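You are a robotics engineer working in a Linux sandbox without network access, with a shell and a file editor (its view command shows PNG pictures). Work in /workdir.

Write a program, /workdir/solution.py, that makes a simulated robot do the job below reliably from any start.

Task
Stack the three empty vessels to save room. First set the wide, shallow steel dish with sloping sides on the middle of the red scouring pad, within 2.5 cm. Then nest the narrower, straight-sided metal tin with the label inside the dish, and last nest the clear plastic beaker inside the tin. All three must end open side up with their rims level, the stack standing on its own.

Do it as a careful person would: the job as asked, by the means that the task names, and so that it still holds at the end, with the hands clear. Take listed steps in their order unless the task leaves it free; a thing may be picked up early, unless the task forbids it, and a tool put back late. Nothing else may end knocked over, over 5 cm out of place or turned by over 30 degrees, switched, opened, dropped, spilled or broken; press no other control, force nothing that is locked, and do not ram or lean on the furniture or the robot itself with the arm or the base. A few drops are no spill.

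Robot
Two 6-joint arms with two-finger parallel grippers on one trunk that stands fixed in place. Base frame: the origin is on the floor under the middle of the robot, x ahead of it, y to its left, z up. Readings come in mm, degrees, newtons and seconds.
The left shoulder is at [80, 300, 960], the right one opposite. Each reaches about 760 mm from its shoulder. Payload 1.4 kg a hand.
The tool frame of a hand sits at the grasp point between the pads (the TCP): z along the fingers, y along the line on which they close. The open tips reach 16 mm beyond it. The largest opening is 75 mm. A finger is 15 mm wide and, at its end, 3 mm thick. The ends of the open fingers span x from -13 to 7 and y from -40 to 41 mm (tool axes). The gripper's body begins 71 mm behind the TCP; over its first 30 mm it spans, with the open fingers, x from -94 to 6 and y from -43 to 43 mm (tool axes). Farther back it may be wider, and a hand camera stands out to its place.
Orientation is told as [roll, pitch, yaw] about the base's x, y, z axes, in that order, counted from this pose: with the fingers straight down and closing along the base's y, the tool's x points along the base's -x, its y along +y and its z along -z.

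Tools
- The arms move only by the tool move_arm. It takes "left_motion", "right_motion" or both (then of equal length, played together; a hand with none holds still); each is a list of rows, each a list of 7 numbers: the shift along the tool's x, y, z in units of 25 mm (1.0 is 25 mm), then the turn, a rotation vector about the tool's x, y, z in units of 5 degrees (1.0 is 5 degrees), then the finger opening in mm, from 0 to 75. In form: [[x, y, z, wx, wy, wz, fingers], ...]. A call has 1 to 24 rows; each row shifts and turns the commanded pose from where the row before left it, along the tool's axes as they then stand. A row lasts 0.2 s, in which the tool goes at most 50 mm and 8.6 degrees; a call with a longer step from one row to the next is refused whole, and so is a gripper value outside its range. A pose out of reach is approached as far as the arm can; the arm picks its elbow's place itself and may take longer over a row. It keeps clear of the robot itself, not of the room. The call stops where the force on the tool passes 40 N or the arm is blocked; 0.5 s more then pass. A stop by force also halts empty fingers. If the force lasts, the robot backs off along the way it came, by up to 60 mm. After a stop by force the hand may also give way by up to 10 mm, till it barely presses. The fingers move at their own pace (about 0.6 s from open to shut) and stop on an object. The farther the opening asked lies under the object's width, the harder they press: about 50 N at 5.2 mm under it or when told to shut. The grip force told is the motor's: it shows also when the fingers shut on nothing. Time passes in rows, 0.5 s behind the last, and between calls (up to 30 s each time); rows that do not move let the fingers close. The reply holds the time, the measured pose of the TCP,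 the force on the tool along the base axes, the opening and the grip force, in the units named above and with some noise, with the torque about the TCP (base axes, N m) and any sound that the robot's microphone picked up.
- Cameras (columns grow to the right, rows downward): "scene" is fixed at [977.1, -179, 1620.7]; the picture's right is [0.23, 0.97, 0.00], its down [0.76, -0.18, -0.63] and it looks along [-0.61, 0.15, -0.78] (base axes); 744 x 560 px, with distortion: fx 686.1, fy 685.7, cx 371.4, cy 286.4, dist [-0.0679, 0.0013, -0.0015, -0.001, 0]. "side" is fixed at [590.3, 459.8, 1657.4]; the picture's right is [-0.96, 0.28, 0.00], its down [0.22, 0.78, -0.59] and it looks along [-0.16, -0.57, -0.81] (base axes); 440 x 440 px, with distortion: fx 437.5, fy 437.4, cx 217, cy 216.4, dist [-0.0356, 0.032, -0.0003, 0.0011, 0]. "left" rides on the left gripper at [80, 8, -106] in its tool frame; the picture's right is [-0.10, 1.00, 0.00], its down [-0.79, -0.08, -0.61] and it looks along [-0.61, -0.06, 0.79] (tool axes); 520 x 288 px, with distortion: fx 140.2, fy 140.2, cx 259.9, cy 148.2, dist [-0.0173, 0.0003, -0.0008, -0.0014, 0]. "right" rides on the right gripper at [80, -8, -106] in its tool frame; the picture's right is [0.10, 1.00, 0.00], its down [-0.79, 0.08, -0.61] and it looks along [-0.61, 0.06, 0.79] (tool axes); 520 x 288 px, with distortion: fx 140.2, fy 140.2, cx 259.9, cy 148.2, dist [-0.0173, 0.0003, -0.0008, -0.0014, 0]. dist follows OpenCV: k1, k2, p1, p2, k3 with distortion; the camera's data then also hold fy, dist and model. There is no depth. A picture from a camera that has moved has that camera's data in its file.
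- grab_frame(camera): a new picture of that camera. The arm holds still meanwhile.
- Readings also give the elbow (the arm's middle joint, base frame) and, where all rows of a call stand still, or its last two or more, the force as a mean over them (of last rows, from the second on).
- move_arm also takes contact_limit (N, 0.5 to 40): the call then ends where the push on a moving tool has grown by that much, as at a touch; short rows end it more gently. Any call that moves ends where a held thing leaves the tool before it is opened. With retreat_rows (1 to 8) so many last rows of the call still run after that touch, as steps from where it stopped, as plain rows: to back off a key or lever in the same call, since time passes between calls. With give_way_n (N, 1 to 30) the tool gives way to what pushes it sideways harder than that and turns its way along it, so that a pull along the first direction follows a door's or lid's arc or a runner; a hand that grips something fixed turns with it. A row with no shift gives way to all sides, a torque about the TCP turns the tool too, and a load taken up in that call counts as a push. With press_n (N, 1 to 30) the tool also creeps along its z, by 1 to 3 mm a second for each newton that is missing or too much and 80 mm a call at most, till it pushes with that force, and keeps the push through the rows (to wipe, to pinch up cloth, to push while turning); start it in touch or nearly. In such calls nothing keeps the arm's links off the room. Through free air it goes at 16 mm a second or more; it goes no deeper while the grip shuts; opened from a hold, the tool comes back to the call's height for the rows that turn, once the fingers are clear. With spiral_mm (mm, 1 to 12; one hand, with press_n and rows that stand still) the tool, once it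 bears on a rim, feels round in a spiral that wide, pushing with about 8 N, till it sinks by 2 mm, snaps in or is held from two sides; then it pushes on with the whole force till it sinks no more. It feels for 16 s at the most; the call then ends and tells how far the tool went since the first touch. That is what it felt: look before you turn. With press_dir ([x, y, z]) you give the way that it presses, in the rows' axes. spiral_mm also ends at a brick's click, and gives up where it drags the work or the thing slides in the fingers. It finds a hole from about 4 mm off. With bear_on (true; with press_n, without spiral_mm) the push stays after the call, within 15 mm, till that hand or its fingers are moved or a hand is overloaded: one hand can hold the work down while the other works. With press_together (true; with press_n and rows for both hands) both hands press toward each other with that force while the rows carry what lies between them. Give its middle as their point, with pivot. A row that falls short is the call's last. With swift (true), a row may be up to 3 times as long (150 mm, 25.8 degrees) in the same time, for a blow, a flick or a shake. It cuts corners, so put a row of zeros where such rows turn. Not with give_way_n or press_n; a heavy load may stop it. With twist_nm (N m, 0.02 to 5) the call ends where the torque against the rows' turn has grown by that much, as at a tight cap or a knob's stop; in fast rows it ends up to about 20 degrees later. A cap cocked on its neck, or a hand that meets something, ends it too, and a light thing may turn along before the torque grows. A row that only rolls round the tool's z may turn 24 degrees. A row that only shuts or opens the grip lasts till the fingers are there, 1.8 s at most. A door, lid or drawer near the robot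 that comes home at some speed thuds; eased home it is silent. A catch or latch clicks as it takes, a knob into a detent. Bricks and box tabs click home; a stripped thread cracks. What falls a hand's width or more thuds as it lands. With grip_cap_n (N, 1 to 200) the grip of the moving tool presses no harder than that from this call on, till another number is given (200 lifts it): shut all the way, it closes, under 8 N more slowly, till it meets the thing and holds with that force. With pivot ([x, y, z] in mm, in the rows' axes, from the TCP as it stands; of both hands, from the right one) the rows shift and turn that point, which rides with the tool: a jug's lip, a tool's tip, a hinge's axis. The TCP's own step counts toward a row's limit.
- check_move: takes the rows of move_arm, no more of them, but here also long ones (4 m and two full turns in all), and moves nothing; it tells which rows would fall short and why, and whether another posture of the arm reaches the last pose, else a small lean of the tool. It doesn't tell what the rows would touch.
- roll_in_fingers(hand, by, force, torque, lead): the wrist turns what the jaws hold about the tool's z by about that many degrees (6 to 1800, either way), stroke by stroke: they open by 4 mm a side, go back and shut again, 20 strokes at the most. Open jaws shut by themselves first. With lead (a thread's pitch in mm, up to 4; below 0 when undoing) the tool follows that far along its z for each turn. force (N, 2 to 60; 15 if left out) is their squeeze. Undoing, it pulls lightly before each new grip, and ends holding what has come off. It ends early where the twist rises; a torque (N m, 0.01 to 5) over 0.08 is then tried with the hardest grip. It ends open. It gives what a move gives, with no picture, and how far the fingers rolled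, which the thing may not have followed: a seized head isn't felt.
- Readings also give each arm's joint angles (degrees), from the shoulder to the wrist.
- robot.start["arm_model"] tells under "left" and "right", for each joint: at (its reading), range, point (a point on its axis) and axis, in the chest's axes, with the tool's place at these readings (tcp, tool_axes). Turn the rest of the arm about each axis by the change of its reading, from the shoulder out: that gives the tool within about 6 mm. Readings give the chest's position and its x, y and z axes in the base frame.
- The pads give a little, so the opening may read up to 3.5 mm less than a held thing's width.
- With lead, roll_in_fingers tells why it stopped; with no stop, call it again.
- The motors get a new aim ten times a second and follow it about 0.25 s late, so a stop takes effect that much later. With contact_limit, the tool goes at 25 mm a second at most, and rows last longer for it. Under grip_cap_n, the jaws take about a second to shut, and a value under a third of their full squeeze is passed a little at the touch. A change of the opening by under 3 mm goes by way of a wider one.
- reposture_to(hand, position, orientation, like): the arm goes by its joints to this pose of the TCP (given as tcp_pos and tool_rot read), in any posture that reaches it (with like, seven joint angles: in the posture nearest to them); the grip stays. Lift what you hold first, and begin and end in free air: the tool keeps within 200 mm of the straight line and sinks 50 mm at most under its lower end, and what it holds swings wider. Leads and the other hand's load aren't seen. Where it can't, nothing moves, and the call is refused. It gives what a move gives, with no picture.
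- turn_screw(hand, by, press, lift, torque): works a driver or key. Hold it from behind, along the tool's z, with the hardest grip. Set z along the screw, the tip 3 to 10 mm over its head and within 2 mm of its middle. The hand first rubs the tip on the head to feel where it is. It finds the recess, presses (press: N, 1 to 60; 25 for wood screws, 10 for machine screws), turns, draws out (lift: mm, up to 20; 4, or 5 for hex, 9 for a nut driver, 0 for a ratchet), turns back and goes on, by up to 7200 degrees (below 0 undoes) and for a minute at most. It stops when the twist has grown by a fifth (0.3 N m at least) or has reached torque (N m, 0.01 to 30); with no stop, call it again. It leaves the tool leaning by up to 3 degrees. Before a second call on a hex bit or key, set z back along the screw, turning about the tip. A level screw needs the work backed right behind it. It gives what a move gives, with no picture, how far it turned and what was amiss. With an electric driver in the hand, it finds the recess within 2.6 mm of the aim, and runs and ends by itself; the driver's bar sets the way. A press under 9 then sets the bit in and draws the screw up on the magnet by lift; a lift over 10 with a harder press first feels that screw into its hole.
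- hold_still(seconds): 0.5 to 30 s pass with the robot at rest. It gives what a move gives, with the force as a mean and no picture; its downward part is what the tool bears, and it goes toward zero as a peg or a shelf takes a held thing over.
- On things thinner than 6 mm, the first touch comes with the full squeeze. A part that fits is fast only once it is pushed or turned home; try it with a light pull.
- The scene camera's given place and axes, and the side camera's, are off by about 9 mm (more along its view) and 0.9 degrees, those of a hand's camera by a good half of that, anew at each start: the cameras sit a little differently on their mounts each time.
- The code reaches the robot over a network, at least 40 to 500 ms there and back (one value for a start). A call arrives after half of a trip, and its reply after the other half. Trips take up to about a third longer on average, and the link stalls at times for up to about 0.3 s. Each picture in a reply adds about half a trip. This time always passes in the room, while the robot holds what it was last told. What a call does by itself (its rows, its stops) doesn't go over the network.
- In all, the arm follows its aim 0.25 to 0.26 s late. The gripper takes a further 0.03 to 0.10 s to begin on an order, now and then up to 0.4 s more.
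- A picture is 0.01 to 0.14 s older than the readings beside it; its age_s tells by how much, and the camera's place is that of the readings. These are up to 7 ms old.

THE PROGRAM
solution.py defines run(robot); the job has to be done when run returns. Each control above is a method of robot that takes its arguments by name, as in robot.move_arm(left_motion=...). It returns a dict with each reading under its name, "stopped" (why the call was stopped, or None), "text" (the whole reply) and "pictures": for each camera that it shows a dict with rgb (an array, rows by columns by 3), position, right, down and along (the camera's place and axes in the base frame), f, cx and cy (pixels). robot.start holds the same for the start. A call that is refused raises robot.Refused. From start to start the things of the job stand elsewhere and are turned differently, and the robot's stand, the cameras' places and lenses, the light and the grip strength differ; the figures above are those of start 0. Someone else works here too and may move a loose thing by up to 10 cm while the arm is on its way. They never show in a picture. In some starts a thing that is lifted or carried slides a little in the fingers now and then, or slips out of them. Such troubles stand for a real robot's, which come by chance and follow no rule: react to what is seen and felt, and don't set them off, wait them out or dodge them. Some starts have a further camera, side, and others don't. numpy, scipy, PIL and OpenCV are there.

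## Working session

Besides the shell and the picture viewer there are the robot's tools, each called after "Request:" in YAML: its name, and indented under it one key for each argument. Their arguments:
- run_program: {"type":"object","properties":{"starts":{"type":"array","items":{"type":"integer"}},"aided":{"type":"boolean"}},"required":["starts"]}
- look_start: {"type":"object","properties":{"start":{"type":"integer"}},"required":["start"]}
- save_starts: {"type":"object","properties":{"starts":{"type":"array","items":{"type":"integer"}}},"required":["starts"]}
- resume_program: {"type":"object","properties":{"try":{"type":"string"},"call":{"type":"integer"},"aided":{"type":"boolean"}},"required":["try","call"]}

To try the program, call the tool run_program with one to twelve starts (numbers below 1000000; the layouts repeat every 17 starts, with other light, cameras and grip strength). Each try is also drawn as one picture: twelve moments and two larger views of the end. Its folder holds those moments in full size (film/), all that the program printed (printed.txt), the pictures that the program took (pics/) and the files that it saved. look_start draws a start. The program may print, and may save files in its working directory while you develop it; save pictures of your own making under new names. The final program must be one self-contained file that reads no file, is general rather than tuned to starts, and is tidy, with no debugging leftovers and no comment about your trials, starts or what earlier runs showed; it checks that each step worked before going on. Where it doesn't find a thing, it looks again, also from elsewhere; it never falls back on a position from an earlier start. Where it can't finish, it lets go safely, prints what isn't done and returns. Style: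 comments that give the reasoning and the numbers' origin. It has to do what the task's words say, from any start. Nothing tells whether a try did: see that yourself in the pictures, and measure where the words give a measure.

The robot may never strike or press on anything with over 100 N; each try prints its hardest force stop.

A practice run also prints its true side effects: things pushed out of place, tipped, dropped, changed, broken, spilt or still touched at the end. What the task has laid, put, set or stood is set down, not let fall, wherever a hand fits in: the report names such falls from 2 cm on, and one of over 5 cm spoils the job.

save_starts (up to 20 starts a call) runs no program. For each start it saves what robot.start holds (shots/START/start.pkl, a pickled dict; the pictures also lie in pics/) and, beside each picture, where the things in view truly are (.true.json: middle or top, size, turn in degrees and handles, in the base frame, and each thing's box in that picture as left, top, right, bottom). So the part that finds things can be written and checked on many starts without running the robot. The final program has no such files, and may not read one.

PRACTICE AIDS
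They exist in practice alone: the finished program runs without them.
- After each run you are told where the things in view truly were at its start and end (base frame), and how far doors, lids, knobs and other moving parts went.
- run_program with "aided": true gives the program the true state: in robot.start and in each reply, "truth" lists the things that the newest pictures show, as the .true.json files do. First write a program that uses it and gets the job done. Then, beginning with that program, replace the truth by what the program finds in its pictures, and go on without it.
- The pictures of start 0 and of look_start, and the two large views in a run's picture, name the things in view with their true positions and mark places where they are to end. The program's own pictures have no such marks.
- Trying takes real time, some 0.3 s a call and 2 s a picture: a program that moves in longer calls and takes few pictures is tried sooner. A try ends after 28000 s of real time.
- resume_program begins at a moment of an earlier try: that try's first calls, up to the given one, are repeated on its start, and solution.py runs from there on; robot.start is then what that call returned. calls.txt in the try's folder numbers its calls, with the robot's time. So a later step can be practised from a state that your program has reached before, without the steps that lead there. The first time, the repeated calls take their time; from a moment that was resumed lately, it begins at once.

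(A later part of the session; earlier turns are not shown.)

```bash
cd /workdir && cat src/a_head.py src/b_models.py src/c_view.py
```

```text
"""Stack a steel dish, a tin and a beaker on a scouring pad.

The fixed cameras map the counter. The arms read their own pose only to some
millimetres and degrees, so near a thing each hand is guided by its own camera,
which sees the fingers, the load and the target in one picture. After every
move the counter is mapped anew, and the next move follows from that map.

Lengths are in mm and angles in degrees. A pose is a 4 x 4 matrix.
"""
import copy
import itertools
from dataclasses import dataclass

import cv2
import numpy as np
from numpy.linalg import inv, norm

COUNTER = 800.0  # height of the work top, as measured
UP = np.array([0.0, 0.0, 1.0])


class Trouble(Exception):
    """A step did not go as planned; the counter has to be mapped again."""


# ------------------------------------------------------------------ geometry

def unit(v):
    return v / (norm(v, axis=-1, keepdims=True) + 1e-12)


def shift(*by):
    pose = np.eye(4)
    pose[:3, 3] = by
    return pose


def spin(*rotation_vector):
    pose = np.eye(4)
    pose[:3, :3] = cv2.Rodrigues(np.radians(np.array(rotation_vector, float)))[0]
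    return pose


def rotation_of(pose):
    """The rotation vector of a pose that is turned by less than half a turn."""
    r = pose[:3, :3]
    sine = np.array([r[2, 1] - r[1, 2], r[0, 2] - r[2, 0], r[1, 0] - r[0, 1]]) / 2
    return unit(sine) * np.degrees(np.arctan2(norm(sine), (np.trace(r) - 1) / 2))


def origin(pose):
    return pose[:3, 3]


def located(pose, position):
    """The same orientation at another position."""
    return shift(*(position - origin(pose))) @ pose


def carry(pose, points):
    return points @ pose[:3, :3].T + origin(pose)


def tilt(pose):
    return np.degrees(np.arccos(np.clip(pose[2, 2], -1, 1)))


def levelled(pose):
    """The pose turned about its origin, the shortest way, until its z points up."""
    return located(spin(*unit(np.cross(pose[:3, 2], UP)) * tilt(pose)) @ pose, origin(pose))


def gap(a, b):
    """The distance and the angle between two poses."""
    return norm(origin(a) - origin(b)), norm(rotation_of(inv(a) @ b))


def apart(a, b):
    """The horizontal distance between two poses."""
    return norm((origin(a) - origin(b))[:2])


def between(a, b, share):
    turned = a @ spin(*share * rotation_of(inv(a) @ b))
    return located(turned, origin(a) + share * (origin(b) - origin(a)))


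def grid(xs, ys, zs):
    return np.stack(np.meshgrid(xs, ys, zs, indexing="ij"), -1).astype(float)


def disc(radius, heights=(0,)):
    """Offsets 3 mm apart within a horizontal radius, at each of these heights."""
    span = np.arange(-radius, radius + 1, 3)
    offsets = grid(span, span, heights).reshape(-1, 3)
    return offsets[norm(offsets[:, :2], axis=1) <= radius + 2]


def evenly(count):
    """A column of numbers spread evenly between -1 and 1."""
    return ((np.arange(count) + 0.5) / count * 2 - 1)[:, None]


# -------------------------------------------------------------------- models
# A model's outline(eye) gives points on the edges that it shows to a camera at
# `eye`, their tangents (both in the model's frame), and how each point looks:
UNSEEN = 0
EDGE = 1   # a step of brightness or colour, of either sign
GLEAM = 2  # a thin bright line, as on a steel rim
BLUER = 3  # the border of clear plastic: whatever lies behind it looks bluer
REDDER = 4  # the border of the pad


@dataclass(frozen=True)
class Vessel:
    """An open cone; its frame lies in the middle of the rim, z up."""
    name: str
    radius: float  # outside, at the rim
    foot: float    # outside, at the bottom
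    height: float
    lip: float     # along the middle of the rim
    floor: float   # inside, at the bottom
    clear: bool

    def outline(self, eye, density=1):
        eye = eye[..., None, :]
        high = eye[..., 2:]
        near = unit(eye * [1, 1, 0])
        side = np.cross(UP, near)
        slope = (self.radius - self.foot) / self.height
        # The outer wall faces the eye within this angle to either side.
        facing = np.arccos(np.clip((self.radius + slope * high) / norm(eye[..., :2], axis=-1, keepdims=True), -1, 1))

        def ring(angle, radius, depth):
            c, s = np.cos(angle), np.sin(angle)
            return radius * (c * near + s * side) - depth * UP, c * side - s * near

        wall = (BLUER if self.clear else EDGE) * (facing > 0.3)
        parts = [(*ring(facing * evenly(14 * density), self.foot, self.height), wall)]
        for sign in (-1, 1):
            depth = self.height * (0.5 + 0.45 * evenly(8 * density))
            flank, _ = ring(sign * facing, self.radius - slope * depth, depth)
            parts.append((flank, unit(flank[..., -1:, :] - flank[..., :1, :]), wall))
        around = np.pi * evenly(32 * density)
        in_front = np.abs(around) < facing
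        if self.clear:  # only its silhouette shows
            parts.append((*ring(around, self.lip, 0), BLUER * (in_front ^ (high > 0))))
        else:
            parts.append((*ring(around, self.lip, 0.5), GLEAM * (in_front | (high > 0))))
            depth = self.height - 1.5
            bottom, tangents = ring(np.pi * evenly(16 * density), self.floor, depth)
            in_mouth = bottom + (eye - bottom) * depth / np.maximum(high + depth, 1)
            parts.append((bottom, tangents, EDGE * (high > 0) * (norm(in_mouth, axis=-1, keepdims=True) < self.lip - 4)))
        points, tangents, looks = (np.concatenate(x, -2) for x in zip(*(np.broadcast_arrays(*p) for p in parts)))
        return points, tangents, looks[..., 0]

    def hides(self, eye, points):
        """Whether the line of sight to each point crosses the wall or the bottom."""
        eye = eye[..., None, :]
        ray = points - eye
        slope = (self.radius - self.foot) / self.height
        start, growth = self.radius + slope * eye[..., 2], slope * ray[..., 2]
        a = (ray[..., :2] ** 2).sum(-1) - growth ** 2
        b = (ray * eye)[..., :2].sum(-1) - start * growth
        square = b * b - a * ((eye[..., :2] ** 2).sum(-1) - start ** 2)
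        t = (1 - self.height - eye[..., 2]) / (ray[..., 2] + 1e-9)
        hidden = (t > 0) & (t < 1) & (norm((eye + t[..., None] * ray)[..., :2], axis=-1) < self.foot)
        for sign in (-1, 1):
            t = (sign * np.sqrt(np.abs(square)) - b) / (a + 1e-9)
            z = eye[..., 2] + t * ray[..., 2]
            # 2 mm are added at both ends, since an edge blurs over its neighbours.
            hidden |= (square > 0) & (t > 0) & (t < 1) & (z < 2) & (z > -self.height - 2)
        return hidden


@dataclass(frozen=True)
class Nest:
    """A vessel together with the one that it stands in; the frame is the inner one's."""
    inner: Vessel
    outer: Vessel
    rise: float  # of the inner rim above the outer one

    def outline(self, eye, density=1):
        up = self.rise * UP
        points, tangents, looks = self.inner.outline(eye, density)
        inner = points, tangents, looks * ~self.outer.hides(eye + up, points + up)
        points, tangents, looks = self.outer.outline(eye + up, density)
        outer = points - up, tangents, looks * ~self.inner.hides(eye, points - up)
        return [np.concatenate(pair, axis) for *pair, axis in zip(inner, outer, (-2, -2, -1))]


def polyline(corners, spacing):
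    """Points along straight edges, kept off the corners, and their tangents."""
    points, tangents = [], []
    for a, b in zip(corners[:-1], corners[1:]):
        count = int(np.ceil(norm(b - a) / spacing))
        points.append((a + b) / 2 + 0.45 * evenly(count) * (b - a))
        tangents.append(np.tile(unit(b - a), (count, 1)))
    return np.concatenate(points), np.concatenate(tangents)


@dataclass(frozen=True)
class Block:
    """A box; its frame lies in the middle of its top, x along its length."""
    name: str
    length: float
    width: float
    height: float
    hue: tuple  # log(red / green) and log(green / blue), less those of the room

    @property
    def radius(self):
        return np.hypot(self.length, self.width) / 2

    def covers(self, points):
        return (np.abs(points[..., :2]) < [self.length / 2, self.width / 2]).all(-1)

    def outline(self, eye, density=1):
        corners = np.array([[1, 1, 0], [-1, 1, 0], [-1, -1, 0], [1, -1, 0], [1, 1, 0]])
        points, tangents = polyline(corners * [self.length, self.width, 0] / 2, 10 / density)
        # Where a side faces the eye, its lower edge borders on the counter.
        facing = ((eye[..., None, :] - points) * np.cross(tangents, UP)).sum(-1, keepdims=True) > 0
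        points = points - facing * self.height * UP
        return points, np.broadcast_to(tangents, points.shape), np.full(points.shape[:-1], REDDER)


@dataclass(frozen=True)
class Fingers:
    """The two fingers as their own camera sees them, in the tool frame."""
    opening: float

    # One finger, traced in hand pictures: up the inner edge and down the outer one.
    # y counts outward from the face of the pad.
    TRACE = np.array([[-35.3, 0, -25], [-13.8, 0, 8], [3, -1.9, 12],
                      [7, 2, 12], [7, 5.5, -10], [7, 18.4, -41], [7, 23.3, -55]])

    def edges(self):
        return [(self.TRACE + [0, self.opening / 2, 0]) * [1, sign, 1] for sign in (-1, 1)]

    def outline(self, eye, density=1):
        lines = [polyline(part, 4 / density) for edge in self.edges() for part in (edge[:3], edge[3:])]
        points, tangents = (np.concatenate(x) for x in zip(*lines))
        points = np.broadcast_to(points, eye.shape[:-1] + points.shape)
        return points, np.broadcast_to(tangents, points.shape), np.full(points.shape[:-1], EDGE)


# The sizes are measured; the inner ones are fitted to the edges in close pictures.
DISH = Vessel("dish", radius=51.5, foot=41.5, height=40.5, lip=51.0, floor=40.2, clear=False)
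TIN = Vessel("tin", radius=43.3, foot=42.5, height=55.0, lip=43.9, floor=40.0, clear=False)
BEAKER = Vessel("beaker", radius=30.0, foot=26.3, height=85.0, lip=30.0, floor=25.5, clear=True)
# The tin is wider than the dish's bottom and rests on its sloping wall.
NEST = Nest(TIN, DISH, rise=31.0)
# The pad measures 150 x 100 x 9, but its rounded edges make its silhouette that of a smaller box.
PAD = Block("pad", length=148.5, width=98.0, height=8.0, hue=(0.8, -0.05))
BRUSH = Block("brush", length=95.0, width=36.0, height=34.0, hue=(0.25, 0.3))
VESSELS = (DISH, TIN, BEAKER)


# -------------------------------------------------------------------- vision

# All of the counter that the arms can reach, in cells of 4 mm (3 pixels of a fixed camera).
AREA = grid(np.arange(380, 800, 4), np.arange(-640, 640, 4), [0])


def camera_pose(picture):
    pose = shift(*picture["position"])
    u, _, v = np.linalg.svd(np.array([picture[k] for k in ("right", "down", "along")]).T)
    pose[:3, :3] = u @ v  # the axes come rounded
    return pose


class View:
    """A picture, its camera, and the search for models in it by their edges.

    Steel and clear plastic hardly differ from the counter in colour, so only
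    the direction of edges is judged, whatever their sign and strength.
    """

    def __init__(self, picture):
        self.pose = camera_pose(picture)
        self.focal = np.array([picture["f"], picture.get("fy", picture["f"])])
        self.middle = np.array([picture["cx"], picture["cy"]])
        self.distortion = picture.get("dist", np.zeros(5))
        self.size = np.array(picture["rgb"].shape[1::-1])
        self.usable = np.zeros(self.size[::-1], np.uint8)
        self.usable[3:-3, 3:-3] = 1
        # Logarithms turn lighting and colour cast into offsets; 20 tames the grain in the dark.
        red, green, blue = cv2.split(np.log(picture["rgb"].astype(np.float32) + 20))
        self.hues = cv2.GaussianBlur(cv2.merge([red - green, green - blue]), (0, 0), 0.8)
        self.hues -= np.median(self.hues, axis=(0, 1))
        # Brightness, and the blue-green tint that sets off the beaker (and, reversed, the pad).
        layers = cv2.merge([cv2.GaussianBlur((red + green + blue) / 3, (0, 0), 0.6),
                            cv2.GaussianBlur(1.5 * ((green + blue) / 2 - red), (0, 0), 1.0)])
        self.brightness = layers[..., 0].copy()
        dx, dy = (cv2.Sobel(layers, cv2.CV_32F, *order, scale=1 / 8) for order in ((1, 0), (0, 1)))
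        xx, yy, xy = (cv2.GaussianBlur((a * b).sum(2), (0, 0), 0.8) for a, b in ((dx, dx), (dy, dy), (dx, dy)))
        self.slopes = cv2.merge([xx + yy, xx - yy, 2 * xy])
        # The smoothest quarter of a picture shows its grain; an edge has to be 2.5 times as steep.
        self.faint = 2.5 ** 2 * float(np.percentile(xx + yy, 25)) + 1e-6
        self.tints = cv2.merge([dx[..., 1], dy[..., 1]])
        self.pale = 2.5 ** 2 * float(np.percentile((self.tints ** 2).sum(2), 25)) + 0.006 ** 2

    def moved(self, pose):
        """The same picture with its camera at another pose, or in another frame."""
        view = copy.copy(self)
        view.pose = pose
        return view

    def project(self, points):
        seen = carry(inv(self.pose), points)
        # The clip keeps points beside and behind the camera out of the picture.
        x, y = (np.clip(seen[..., k] / np.maximum(seen[..., 2], 1e-3), -2.2, 2.2) for k in (0, 1))
        k1, k2, p1, p2, k3 = self.distortion
        r = x * x + y * y
        gain = np.clip(1 + r * (k1 + r * (k2 + r * k3)), 0.7, 1.3)
        return np.stack([x * gain + 2 * p1 * x * y + p2 * (r + 2 * x * x),
                         y * gain + 2 * p2 * x * y + p1 * (r + 2 * y * y)], -1) * self.focal + self.middle

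    def rays(self, pixels):
        """The directions in which these pixels look."""
        flat = cv2.undistortPoints(((pixels - self.middle) / self.focal)[:, None], np.eye(3), np.array(self.distortion))
        return np.c_[flat[:, 0], np.ones(len(pixels))] @ self.pose[:3, :3].T

    def plumb(self):
        """The camera's pose set right by the room's straight edges, or None if too few show.

        Most of them run along one of the room's three axes, and that axis lies
        in the plane which the edge spans with the camera.
        """
        grey = cv2.normalize(self.brightness, None, 0, 255, cv2.NORM_MINMAX, cv2.CV_8U)
        lines = cv2.createLineSegmentDetector().detect(grey)[0]
        ends = np.empty((0, 2, 2)) if lines is None else lines.reshape(-1, 2, 2).astype(float)
        lengths = norm(ends[:, 0] - ends[:, 1], axis=1)
        if (lengths > 12).sum() < 10:
            return None
        keep = (lengths > 12) & (self.sample(self.usable, ends.mean(1))[:, 0] > 0)
        planes = unit(np.cross(self.rays(ends[keep, 0]), self.rays(ends[keep, 1])))
        noise = np.radians(0.3 + 15 / lengths[keep])  # an end lies about a quarter of a pixel off
        span = np.arange(-9, 9.1, 1.5)
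        turns = np.array([spin(*turn) for turn in grid(span, span, span).reshape(-1, 3)])
        misses = np.abs(turns[:, :3, :3] @ planes.T).min(1)
        turn = turns[(np.exp(-0.5 * (misses / (noise + 0.008)) ** 2) / noise).sum(1).argmax()]
        for _ in range(6):
            turned = carry(turn, planes)
            axes = np.eye(3)[np.abs(turned).argmin(1)]
            miss, effect = (turned * axes).sum(1) / noise, np.cross(turned, axes) / noise[:, None]
            weighted = effect.T / (1 + (miss / 1.5) ** 2) ** 2
            doubt = inv(weighted @ effect + np.eye(3) / np.radians(5) ** 2)
            turn = spin(*np.degrees(-doubt @ weighted @ miss)) @ turn
        if np.degrees(np.sqrt(doubt[0, 0] + doubt[1, 1])) > 0.7:
            return None
        # The robot need not stand square to the room, so only the tilt is taken.
        return located(inv(levelled(turn)) @ turn @ self.pose, origin(self.pose))

    @staticmethod
    def sample(image, pixels):
        rows = pixels.reshape(-1, *pixels.shape[-2:]).astype(np.float32)
        return cv2.remap(image, rows, None, cv2.INTER_LINEAR).reshape(*pixels.shape[:-1], -1)

    def in_sight(self, points, pixels, others):
        clear = self.sample(self.usable, pixels)[..., 0] > 0
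        for vessel, pose in others.items():
            if isinstance(vessel, Vessel) and not vessel.clear:
                clear &= ~vessel.hides(carry(inv(pose), origin(self.pose)), carry(inv(pose), points))
        return clear

    def trace(self, model, pose, others, density=1, offsets=np.zeros(3)):
        """The outline's points, pixels and normals, which are in sight, and how many have to be.

        Less than 60 % of an outline is too little to go by, so the rest counts against it.
        """
        points, tangents, looks = model.outline(carry(inv(pose), origin(self.pose) - offsets), density)
        points = carry(pose, points) + offsets[..., None, :]
        pixels = self.project(points)
        normals = unit(self.project(points + tangents @ pose[:3, :3].T) - pixels)[..., ::-1] * [1, -1]
        normals *= np.sign(((pixels.mean(-2, keepdims=True) - pixels) * normals).sum(-1, keepdims=True))  # inward
        least = 0.6 * (looks > UNSEEN).sum(-1) + 1e-6
        looks = looks * self.in_sight(points, pixels, others)
        return points, pixels, normals, looks, np.maximum((looks > UNSEEN).sum(-1), least)

    def judge(self, strands, normals, looks):
        """How well the slope of the picture runs across the outline (-1 to 1), and how steep it is.

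        The slope is the mean over `strands`, which are arrays of pixels side by side.
        """
        x, y = normals[..., 0], normals[..., 1]
        if looks.max() in (BLUER, REDDER):
            # The pad's border is some 0.2 a pixel steep, and its speckles up to a fifth of that.
            sign, floor = (1, self.pale) if looks.max() == BLUER else (-1, 0.04 ** 2)
            slope = sign * np.mean([self.sample(self.tints, pixels) for pixels in strands], 0)
            inward = slope[..., 0] * x + slope[..., 1] * y
            return (inward / np.sqrt((slope ** 2).sum(-1) + floor)) ** 3, inward
        slope = np.mean([self.sample(self.slopes, pixels) for pixels in strands], 0)
        across = slope[..., 1] * (x * x - y * y) + slope[..., 2] * 2 * x * y  # less what runs along it
        return across / (slope[..., 0] + self.faint), slope[..., 0] + across

    def scan(self, model, pose, offsets, others):
        """How well the picture's edges run along the outline (-1 to 1), for each offset of the pose."""
        scores = []
        for some in np.array_split(offsets.reshape(-1, 3), offsets.size // 6000 + 1):
            _, pixels, normals, looks, needed = self.trace(model, pose, others, offsets=some)
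            scores.append(((looks > UNSEEN) * self.judge([pixels], normals, looks)[0]).sum(-1) / needed)
        return np.concatenate(scores).reshape(offsets.shape[:-1])

    def nearest_edges(self, pixels, normals, looks, reach):
        """For each pixel the way along its normal to the likeliest edge or gleam, and its quality."""
        ways = np.arange(-np.ceil(2 * reach + 3), np.ceil(2 * reach + 3) + 0.1, 0.5)
        normals = normals[:, None]
        strands = [pixels[:, None] + ways[:, None] * normals + k * normals[..., ::-1] * [1, -1] for k in (-1, 0, 1)]
        agreement, steepness = self.judge(strands, normals, looks)
        quality = np.clip(agreement, 0, 1) * (looks > UNSEEN)[:, None]
        # A gleam has two edges; its middle is where it outshines its surroundings most.
        brightness = np.mean([self.sample(self.brightness, pixels)[..., 0] for pixels in strands], 0)
        shine = np.exp(brightness - brightness.mean(1, keepdims=True))
        shine = cv2.GaussianBlur(shine, (9, 1), 1.4) - cv2.GaussianBlur(shine, (15, 1), 2.8)
        gleams = (looks == GLEAM)[:, None]
        quality *= np.where(gleams, np.clip(shine / (0.5 * self.faint ** 0.5), 0, 1), 1)
        strength = np.where(gleams, shine, cv2.GaussianBlur(steepness, (5, 1), 1.0))
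        before, here, after = strength[:, :-2], strength[:, 1:-1], strength[:, 2:]
        quality = quality[:, 1:-1] * (here >= before) * (here > after)
        # A parabola through three samples places the peak between them.
        ways = ways[1:-1] + 0.25 * np.clip((before - after) / np.minimum(before - 2 * here + after, -1e-12), -2, 2)
        best = np.arange(len(pixels)), (quality * np.exp(-0.5 * (ways / reach) ** 2)).argmax(1)
        return ways[best], quality[best]

    def fit(self, model, guess, doubt, others, pivot=None):
        """Draw a model's outline onto the edges; gives its pose and a score from 0 to 1.

        `doubt` holds the standard deviations of the guess: along the three axes,
        and about them through `pivot`.
        """
        pivot = origin(guess) if pivot is None else pivot
        stiffness = 1 / np.array(doubt, float) ** 2
        change = np.zeros(6)

        def changed():
            return shift(*pivot + change[:3]) @ spin(*change[3:]) @ shift(*-pivot) @ guess

        for reach in (3, 3, 2, 2, 1.5, 1, 1, 1):  # pixels; from catching to polishing
            points, pixels, normals, looks, needed = self.trace(model, changed(), others, density=2)
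            way, quality = self.nearest_edges(pixels, normals, looks, reach)
            pull = np.stack([((self.project(points + 0.1 * e) - pixels) * normals).sum(1) / 0.1 for e in np.eye(3)], 1)
            effect = np.c_[pull, np.radians(np.cross(points - pivot - change[:3], pull))]
            miss = way
            for _ in range(3):  # edges that do not agree with the rest lose their say
                weighted = effect.T * (quality / (1 + (miss / (0.6 * reach)) ** 2) ** 2)
                step = np.linalg.solve(weighted @ effect + np.diag(stiffness), weighted @ way - stiffness * change)
                miss = way - effect @ step
            change += step
        score = (quality * np.exp(-0.5 * (miss / 0.8) ** 2)).sum() / needed
        return changed(), score

    def find(self, model, guess, offsets, doubt, others):
        """Fit a model from the three best separate offsets; gives the best pose and its score."""
        scores = self.scan(model, guess, offsets, others)
        fits = []
        for _ in range(3):
            best = offsets[scores.argmax()]
            fits.append(self.fit(model, shift(*best) @ guess, doubt, others))
            scores[norm(offsets - best, axis=1) < 9] = -1
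        return max(fits, key=lambda fit: fit[1])

    def spot(self, block, others):
        """Where on the counter the block's outline holds most of its colour, or None."""
        places = AREA[:, :, 0] + (COUNTER + block.height) * UP
        pixels = self.project(places)
        hues = self.sample(self.hues, pixels)
        # At least half as saturated as the block, and within 25 degrees of its hue.
        along = hues @ unit(np.array(block.hue))
        coloured = (along > 0.5 * norm(block.hue)) & (along > 0.9 * norm(hues, axis=-1))
        votes = (np.where(coloured, 1, -0.3) * self.in_sight(places, pixels, others)).astype(np.float32)
        cell = norm(places[1, 0] - places[0, 0])
        span = cell * np.arange(-(block.radius // cell), block.radius // cell + 1)
        found = []
        for yaw in range(0, 180, 4):
            stamp = block.covers(carry(spin(0, 0, -yaw), grid(span, span, [0])[:, :, 0])).astype(np.float32)
            share = cv2.filter2D(votes, -1, stamp / stamp.sum(), borderType=cv2.BORDER_CONSTANT)
            found.append((share.max(), yaw, places.reshape(-1, 3)[share.argmax()]))
        share, yaw, place = max(found, key=lambda x: x[0])
        # With the dish on it, a third of the pad is left to see.
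        return shift(*place) @ spin(0, 0, yaw) if share > 0.12 else None
```

```bash
cd /workdir && cat src/d_arm.py src/e_map.py src/f_plan.py
```

```text
# ----------------------------------------------------------------------- arms

FINGERS_DOWN = np.diag([-1.0, 1.0, -1.0, 1.0])
EMPTY = 1.5  # shut fingers read 0 on nothing, and 3.5 to 5.5 on a metal wall


def attitude(heading, pitch, roll=0.0):
    """The hand turned to a heading, its fingers raised forward from straight down."""
    return spin(0, 0, heading) @ spin(roll, 0, 0) @ spin(0, -pitch, 0) @ FINGERS_DOWN


class Arm:
    """One arm, moved in the frame of the map.

    Its readings differ from the map by a lean of the hand, which each picture
    of its camera renews, and by a shift, renewed when that shows a thing of the map.
    """

    JOINTS = [0, 1, 3, 4, 5, 6]  # the third reading is a dummy
    # Friction leaves a turning joint this far behind its command (measured).
    PLAY = np.array([0.17, 0.8, 0.5, 0.35, 0.2, 0.25])
    BLOCKED = 2.5  # play and load together make less lag than this
    # From shoulder to wrist. The elbow comes to its stop at 509, and the readings are wrong from there on.
    FULL_STRETCH = 503.0

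    def __init__(self, robot, hand):
        self.robot, self.hand = robot, hand
        self.outward = 1 if hand == "left" else -1
        model, chest = robot.start["arm_model"][hand], robot.start["chest position"]
        self.axes = unit(np.array(model["axis"])[self.JOINTS])
        self.points = np.array(model["point"])[self.JOINTS] + chest
        self.zero = np.array(model["at"])[self.JOINTS]
        self.tcp = np.add(model["tcp"], chest)
        self.base = self.points[0] * [1, 1, 0] + self.points[1] * UP
        self.offset, self.lean = np.zeros(3), np.eye(4)
        self.take_readings(robot.start)
        self.command = self.reading  # where the rows sent so far add up to
        self.sag = np.zeros(6)  # how far each joint stays off its command, friction aside
        self.opening = 75.0
        self.given_mount = inv(self.reading) @ camera_pose(robot.start["pictures"][hand])
        self.mount = self.given_mount
        self.load, self.held = None, None  # the vessel in the fingers, and its pose in the tool frame

    def take_readings(self, reply):
        roll, pitch, yaw = reply[f"{self.hand}_tool_rot"]
        self.reading = (shift(*reply[f"{self.hand}_tcp_pos"])
                        @ spin(0, 0, yaw) @ spin(0, pitch, 0) @ spin(roll, 0, 0) @ FINGERS_DOWN)
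        self.joints = np.array(reply[f"{self.hand}_joint angles"])[self.JOINTS]
        self.width = reply[f"{self.hand}_gripper_width"]

    @property
    def pose(self):
        return shift(*self.offset) @ self.reading @ self.lean

    def as_read(self, pose):
        return shift(*-self.offset) @ pose @ inv(self.lean)

    def register(self, seen, known):
        """Correct the readings so that a thing seen at one pose lies at its place on the map."""
        self.offset = self.offset + origin(known) - origin(seen)

    def heading(self, pose):
        x, y, _ = origin(pose) - self.base
        return np.degrees(np.arctan2(y, x))

    def stretch(self, pose):
        """The distance from shoulder to wrist that a pose needs.

        By the arm model, the last two axes cross at (-44, 0, -166) in the tool frame, the wrist
        lies 74 further back in the arm's plane, and the shoulder 20 ahead of the first axis.
        """
        read = self.as_read(pose)
        crossing = carry(read, np.array([-44.0, 0.0, -166.0])) - self.base
        ahead = unit(crossing * [1, 1, 0])
        fingers = unit(ahead * (read[:3, 2] @ ahead) + UP * read[2, 2])
        return norm(crossing - 74 * fingers - 20 * ahead)

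    def within_reach(self, pose):
        while self.stretch(pose) > self.FULL_STRETCH:
            pose = shift(*unit(self.base - origin(pose))) @ pose
        return pose

    def jacobian(self, joints):
        """How the tool shifts and turns for a degree of each joint."""
        link, axes, points = np.eye(4), [], []
        for axis, point, angle in zip(self.axes, self.points, joints - self.zero):
            axes.append(link[:3, :3] @ axis)
            points.append(carry(link, point))
            link = link @ shift(*point) @ spin(*axis * angle) @ shift(*-point)
        return np.c_[np.radians(np.cross(axes, carry(link, self.tcp) - np.array(points))), axes].T

    def turns(self, start, goal, joints):
        """The turns of the joints from one pose to another close by."""
        return np.linalg.solve(self.jacobian(joints), np.r_[origin(goal) - origin(start), rotation_of(goal @ inv(start))])

    def leading(self, pose, joints, lead):
        """The command that lies ahead of a pose by these turns of the joints."""
        way = self.jacobian(joints) @ lead
        return located(spin(*way[3:]) @ pose, origin(pose) + way[:3])

    def send(self, commands):
        """Command poses, one a row, and wait for the arm to come to rest."""
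        poses = [self.command]
        for command in [*commands, commands[-1]]:
            way, angle = gap(poses[-1], command)
            count = int(max(way / 48, angle / 8.4)) + 1  # a row may go 50 mm and 8.6 degrees
            poses += [between(poses[-1], command, (k + 1) / count) for k in range(count)]
        for first in range(0, len(poses) - 1, 24):
            part = poses[first:first + 25]
            steps = [inv(a) @ b for a, b in zip(part, part[1:])]
            rows = [[*(origin(step) / 25).tolist(), *(rotation_of(step) / 5).tolist(), self.opening] for step in steps]
            try:
                reply = self.robot.move_arm(**{f"{self.hand}_motion": rows})
            except self.robot.Refused as refusal:
                raise Trouble(f"a move of the {self.hand} arm was refused: {refusal}") from None
            self.take_readings(reply)
            self.command = self.reading if reply["stopped"] else part[-1]
            if reply["stopped"]:
                raise Trouble(f"the {self.hand} arm was {reply['stopped']}")

    def follow(self, path, pace=20.0):
        """Go through poses in straight lines, by about `pace` and 4 degrees a row.

        Each joint's command leads by its play, in the way that the joint turns;
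        otherwise the hand would stay 20 mm behind after every reversal.
        """
        corners = [self.reading] + [self.as_read(self.within_reach(pose)) for pose in path]
        times = np.cumsum([0] + [max(way / pace, angle / 4, 1e-6) for way, angle in map(gap, corners, corners[1:])])
        # Start and stop are eased over three rows; after a jerk the joints stick anywhere in their play.
        speeds = np.convolve(np.ones(int(times[-1]) + 1), np.ones(3))
        before, joints, moving = self.reading, self.joints, np.zeros(6)
        lead, commands = np.clip(self.turns(self.reading, self.command, joints), -self.BLOCKED, self.BLOCKED), []
        for time in np.cumsum(speeds) / speeds.sum() * times[-1]:
            leg, share = divmod(min(np.interp(time, times, np.arange(len(times))), len(path) - 1e-9), 1)
            pose = between(corners[int(leg)], corners[int(leg) + 1], share)
            turn = self.turns(before, pose, joints)
            # A turn of a quarter of the play takes all of it up; less is not worth waking the joint for.
            lead += (self.sag + np.sign(turn) * self.PLAY - lead) * np.minimum(4 * np.abs(turn) / self.PLAY, 1)
            before, joints, moving = pose, joints + turn, np.clip(moving + turn / self.PLAY, -1, 1)
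            commands.append(self.leading(pose, joints, lead))
        self.send(commands)
        if gap(self.reading, self.command)[0] > 50:
            raise Trouble(f"the {self.hand} arm does not get where it is sent")
        lag = self.turns(self.reading, self.command, self.joints)
        if np.abs(lag).max() < self.BLOCKED:
            self.sag += 0.6 * (np.abs(moving) == 1) * (lag - moving * self.PLAY - self.sag)

    def settle(self, goal, within=2.0):
        """Go to a pose nearby, and make up for what the soft joints leave of the way."""
        goal = self.within_reach(goal)
        for share in (1, 0.75, 0.5):  # a stretched arm overshoots
            way, angle = gap(self.pose, goal)
            if way < within and angle < within / 3:
                break
            self.follow([between(self.pose, goal, share)], pace=10)

    def rise(self, height):
        self.follow([shift(0, 0, height) @ self.pose], pace=10)

    def press(self, way):
        """Shift the command, whether or not the hand can follow; 2 mm that it cannot make about 1 N."""
        self.send([shift(*way * share) @ self.command for share in (0.5, 1)])

    def lower(self, target):
        """Go down towards a pose until the load is borne; tells how far above the pose that is.

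        The force readings drown in friction, but a borne hand falls behind its command.
        """
        height, behind = self.pose[2, 3] - target[2, 3], 0.0
        while behind < (3 if height < 3 else 5):
            if height < -25:
                raise Trouble(f"nothing bears the {self.load.name}")
            if height > 12 and behind < 2:  # it surely hangs free
                step = min(height - 6, 15)
                self.follow([shift(0, 0, height - step) @ target], pace=6)
            else:
                # Pressed straight down, the soft arm would creep outward.
                step = 3
                self.press(np.r_[np.clip((origin(target) - origin(self.pose))[:2] / 2, -1, 1), -step])
            sunk = height - (self.pose[2, 3] - target[2, 3])
            # Sticking joints alone leave up to a fifth of a step.
            height, behind = height - sunk, max(behind + 0.8 * step - sunk, 0)
        return height

    def set_fingers(self, opening):
        self.opening = float(opening)
        self.send([self.command] * 2)

    def let_go(self):
        """Open the fingers by 10 mm a side and lift their tips 15 mm over the rim."""
        # First the command is taken back to where the hand is, lest it jump once it is no longer borne.
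        relaxed = self.leading(self.reading, self.joints, self.sag)
        self.send([between(self.command, relaxed, share) for share in (0.25, 0.5, 0.75, 1)])
        self.load = None
        self.set_fingers(min(self.width + 20, 72))  # any wider, the tips would not clear the tin's mouth
        self.rise(40)

    def look(self):
        """A view from the hand's camera, set upright and with the hand itself masked."""
        picture = self.robot.grab_frame(camera=self.hand)["pictures"][self.hand]
        # The arm may have crept on since the last reading; the camera's pose tells where to.
        self.reading = camera_pose(picture) @ inv(self.given_mount)
        view = View(picture).moved(self.mount)
        body = grid([-94, 6], [-45, 45], [-110, -55]).reshape(-1, 3)
        mask = np.zeros_like(view.usable)
        for corners in (body, *Fingers(self.width).edges()):
            cv2.fillConvexPoly(mask, cv2.convexHull(view.project(corners).round().astype(np.int32)), 1)
        view.usable &= 1 - cv2.dilate(mask, np.ones((5, 5), np.uint8))
        upright = view.moved(self.pose @ self.mount).plumb()
        if upright is not None:
            self.lean = located(inv(self.reading) @ upright @ inv(self.mount), np.zeros(3))
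        return view.moved(self.pose @ self.mount)

    def calibrate(self):
        """Find how the camera truly sits (about 5 mm and 0.5 degrees off) from the open fingers."""
        view = View(self.robot.grab_frame(camera=self.hand)["pictures"][self.hand]).moved(self.given_mount)
        offsets = disc(15, range(-15, 16, 3))
        fingers, score = view.find(Fingers(self.width), np.eye(4), offsets, (5, 5, 5, 0.6, 0.6, 0.6), {})
        if score > 0.5:
            self.mount = inv(fingers) @ self.given_mount


# -------------------------------------------------------------------- the map
# The map is a dict from the models to their poses.

# Clutter fits an outline with a score of up to about this.
CHANCE = 0.3


def without(things, *models):
    return {model: pose for model, pose in things.items() if model not in models}


def overlap(a, pose_a, b, pose_b):
    """Whether two vessels are nearer than they can stand side by side."""
    return apart(pose_a, pose_b) < a.foot + b.foot


def standing(vessel, position, things):
    """The pose of a vessel that stands at a position, on the counter or on the pad."""
    on_pad = PAD in things and PAD.covers(carry(inv(things[PAD]), position))
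    return shift(position[0], position[1], COUNTER + on_pad * PAD.height + vessel.height)


def seat(vessel, support, things):
    """The pose of a vessel that rests in the middle of its support."""
    if support is PAD:
        return standing(vessel, origin(things[PAD]), things)
    rise = NEST.rise if vessel is TIN else vessel.height - support.height + 4  # the tin's bottom is 4 thick
    return shift(*origin(things[support]) + rise * UP)


def find_pad(view, things):
    """The pad's pose and the view set right by it, or None. It is found by colour and made exact by its edges."""
    rough = view.spot(PAD, things)
    if rough is None:
        return None
    # A camera's place is least sure along its view (by up to 45 mm); the pad's size in the picture tells it.
    ray = unit(origin(rough) - origin(view.pose))
    offsets = np.concatenate([disc(9) + way * ray for way in range(-45, 46, 15)])
    exact, score = view.find(PAD, rough, offsets, (10, 10, 10, 0.5, 0.5, 4), things)
    if score < CHANCE:
        return rough, view
    back = shift(*ray * (rough[2, 3] - exact[2, 3]) / ray[2])
    return back @ levelled(exact), view.moved(back @ view.pose)


def confirm(views, vessel, guess, others):
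    """Fit an upright vessel near a guess in each view; gives its mean pose and the evidence for it.

    `views` pairs each view with how far its things may lie off the map.
    """
    evidence, weights, places = 0.0, [], []
    for view, slack in views:
        pose, score = view.find(vessel, guess, disc(slack), (10, 10, slack / 8, 4, 4, 0.1), others)
        evidence += max(score - CHANCE, 0)
        weights.append(max(score - CHANCE, 1e-6) / slack ** 4)
        places.append(origin(pose)[:2])
    return shift(*np.average(places, 0, weights), guess[2, 3]), evidence


def likely_places(views, vessel, things):
    """The three places where a vessel standing on the counter best explains all views."""
    support = np.zeros(AREA.shape[:2], np.float32)
    for view, slack in views:
        scores = view.scan(vessel, shift(0, 0, COUNTER + vessel.height), AREA, {})[..., 0].astype(np.float32)
        support += np.maximum(cv2.dilate(scores, np.ones((2 * (slack // 6) + 1,) * 2)) - CHANCE, 0)
    support = cv2.GaussianBlur(support, (0, 0), 1.0)
    for other, pose in things.items():
        if other in VESSELS:
            support[norm((AREA[:, :, 0] - origin(pose))[..., :2], axis=-1) < vessel.foot + other.foot - 10] = -1
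    places = []
    for _ in range(3):
        places.append(AREA.reshape(-1, 3)[support.argmax()])
        support[norm(AREA[:, :, 0] - places[-1], axis=-1) < 30] = -1
    return [standing(vessel, place, things) for place in places]


def find_vessels(views, things, believed, vessels=VESSELS):
    """The map with the vessels added, and the evidence for them.

    The widest comes first, since the others may stand in it.
    """
    if not vessels:
        return things, 0.0
    vessel = vessels[0]
    wider = {other: pose for other, pose in things.items() if other in VESSELS}
    places = [*likely_places(views, vessel, things), seat(vessel, PAD, things)]
    if vessel in believed:
        places.append(standing(vessel, origin(believed[vessel]), things))
    guesses = [place for k, place in enumerate(places) if all(apart(place, pose) > 50 for pose in wider.values())
               and all(apart(place, earlier) > 6 for earlier in places[:k])]
    guesses += [seat(vessel, other, things) for other in wider
                if not any(x.radius < other.radius and apart(wider[x], wider[other]) < 25 for x in wider)]
    found = []
    for guess in guesses:
        pose, evidence = confirm(views, vessel, guess, things)
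        if vessel is DISH:  # a tin in it would hide half of it
            nest, with_tin = confirm(views, NEST, shift(0, 0, NEST.rise) @ guess, things)
            if with_tin > evidence:
                pose, evidence = shift(0, 0, -NEST.rise) @ nest, with_tin
        # Where a vessel was last seen or put, less evidence will do.
        found.append((pose, evidence + 0.1 * (vessel in believed and gap(pose, believed[vessel])[0] < 20)))
    found.sort(key=lambda x: -x[1])
    # Dish and tin look alike from afar; so a close second is followed up, and the sum decides.
    options = found[:1] + [x for x in found if apart(x[0], found[0][0]) > 50 and x[1] > 0.6 * found[0][1]][:1]
    maps = []
    for pose, evidence in options:
        if evidence > 0.15:
            full, more = find_vessels(views, {**things, vessel: pose}, believed, vessels[1:])
            maps.append((full, evidence + more))
    return max(maps, key=lambda x: x[1]) if maps else find_vessels(views, things, believed, vessels[1:])


# ------------------------------------------------------------------- planning

# The soft joints sag by up to 10 mm on the way, and the map is about as far off.
HEADROOM = 25.0


@dataclass(frozen=True)
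class Grip:
    """A way to hold a vessel.

    Dish and tin are wider than the fingers open, so their wall is pinched, on
    the left (side 1) or right (-1); the beaker is taken whole (side 0).
    """
    vessel: Vessel
    side: int
    pitch: float

    @property
    def opening(self):
        return 40.0 if self.side else 75.0

    @property
    def tool(self):
        """The hand's pose in the vessel's frame, at heading 0."""
        vessel = self.vessel
        # The tips end 20 to 25 under the rim; nested, tin and beaker stand 30 above the next rim.
        depth = 5.0 if self.side else 9.0
        slope = (vessel.radius - vessel.foot) / vessel.height
        # Flat fingers lie over the wall mostly behind their pads, so they reach a little further.
        ahead = max(self.pitch - 40, 0) / 5 * abs(self.side)
        return (shift(ahead, self.side * (vessel.lip - 1 - slope * depth), -depth)
                @ attitude(0, self.pitch, -self.side * np.degrees(np.arctan(slope))))


def grips(vessel):
    """A raised hand reaches further, but its camera comes nearer to the counter."""
    if vessel is BEAKER:
        return [Grip(vessel, 0, pitch) for pitch in range(30, 71, 5)]
    return [Grip(vessel, side, pitch) for side in (1, -1) for pitch in range(30, 61, 5)]


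def hand_parts(pose, opening):
    """Balls that enclose fingers, body, motor, camera and its bracket: middles and radii."""
    half = opening / 2
    balls = np.array([[0, half + 2, 7, 10], [-8, half + 4, -20, 15], [-14, half + 8, -50, 21],
                      [-20, 20, -88, 28], [-68, 20, -88, 28], [-44, 0, -135, 45], [83, 5, -118, 21], [45, 5, -130, 22]])
    balls = np.r_[balls, balls * [1, -1, 1, 1]]
    return carry(pose, balls[:, :3]), balls[:, 3]


def gaps(middles, radii, things):
    """For each ball and thing, how far the ball is beside the thing and how far above it."""
    tops = np.array([origin(pose) for pose in things.values()]).reshape(-1, 3)
    beside = norm(middles[:, None, :2] - tops[:, :2], axis=-1) - radii[:, None] - [model.radius for model in things]
    return beside, (middles[:, 2] - radii)[:, None] - tops[:, 2]


def stance(arm, tool, opening, place, rise, things):
    """The best heading for a hand at a vessel's place: (cost, the vessel's pose turned to it).

    `tool` is the hand's pose in the vessel's frame; it has to be able to lift by `rise`.
    """
    others = {model: pose for model, pose in things.items() if model is PAD or apart(pose, place) > 25}
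    # Switches stand behind the counter. Room is sure only up to x = 660, and as far as the vessels stand.
    back = max([660] + [pose[0, 3] + model.radius for model, pose in things.items() if model in VESSELS])
    best = np.inf, None
    for swing in range(-30, 31, 10):
        turned = place @ spin(0, 0, arm.heading(place) + swing)
        turned = place @ spin(0, 0, arm.heading(turned @ tool) + swing)
        stretch = max(arm.stretch(shift(0, 0, up) @ turned @ tool) for up in (0, rise))
        middles, radii = hand_parts(turned @ tool, opening)
        room = min(np.maximum(*gaps(middles, radii, others)).min(initial=99), (middles[:, 2] - radii).min() - COUNTER)
        if stretch < arm.FULL_STRETCH and room > 3:
            cost = (0.1 * abs(swing) + 0.02 * max(stretch - 465, 0) ** 2 + 0.06 * max(25 - room, 0) ** 2
                    + max((middles[:, 0] + radii).max() - back, 0))
            best = min(best, (cost, turned), key=lambda x: x[0])
    return best


def rise_over(vessel, goal, things):
    """How far above its goal a vessel hangs with its bottom 12 mm over all that lies there."""
    tops = [pose[2, 3] for model, pose in things.items() if model is not vessel and apart(pose, goal) < model.radius]
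    return max([COUNTER, *tops]) + 12 + vessel.height - goal[2, 3]


def best_grip(arms, vessel, goal, things):
    """The best way to bring a vessel to a goal with one hand: (cost, arm, grip)."""
    best = np.inf, None, None
    for arm, grip in itertools.product(arms, grips(vessel)):
        # At a pitch of 40 degrees the hand's camera has the best view of load and target.
        cost = 0.3 * abs(grip.pitch - 40)
        for place in (things[vessel], goal):
            if cost < best[0]:
                cost += stance(arm, grip.tool, grip.opening, place, rise_over(vessel, place, things), things)[0]
        best = min(best, (cost, arm, grip), key=lambda x: x[0])
    return best


def free_places(vessel, things, footholds):
    """Poses to stand a vessel on the counter, 30 mm clear of all other things.

    The counter's edges are not mapped, but it lies between any two places where things have stood.
    """
    spots = {tuple((a + share * (b - a))[:2] // 15 * 15 + 7.5)
             for a, b in itertools.combinations(footholds, 2) for share in np.linspace(0, 1, 9)}
    places = [shift(x, y, COUNTER + vessel.height) for x, y in sorted(spots)]
    return [place for place in places
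            if all(apart(place, pose) > vessel.radius + model.radius + 30 for model, pose in without(things, vessel).items())]


def route(arm, goal, things):
    """Poses on a straight way to a goal, raised where the hand or its load needs it, the goal included.

    The way is kept low, so that a vessel that slips out lands on its bottom.
    """
    count = int(gap(arm.pose, goal)[0] / 15 + gap(arm.pose, goal)[1] / 5) + 2
    poses = [between(arm.pose, goal, share) for share in np.linspace(0, 1, count)]
    lifts = []
    for pose in poses:
        middles, radii = hand_parts(pose, arm.opening)
        if arm.load:
            # The load counts as a ball as wide as it is, whose lowest point is its bottom.
            bottom = carry(pose @ arm.held, -arm.load.height * UP)
            middles, radii = np.r_[middles, [bottom + arm.load.radius * UP]], np.r_[radii, arm.load.radius]
        beside, above = gaps(middles, radii, without(things, arm.load))
        lowest = min(above[beside < 20].min(initial=99), (middles[:, 2] - radii).min() - COUNTER)
        # An empty hand may not have been registered yet, and then reads up to 25 mm too high.
        lifts.append(max(HEADROOM + (0 if arm.load else 20) - lowest, 0))
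    ramps = [max(lift - apart(pose, other) for lift, other in zip(lifts, poses)) for pose in poses]
    return [shift(0, 0, ramp) @ pose for ramp, pose in zip(ramps, poses)]
```

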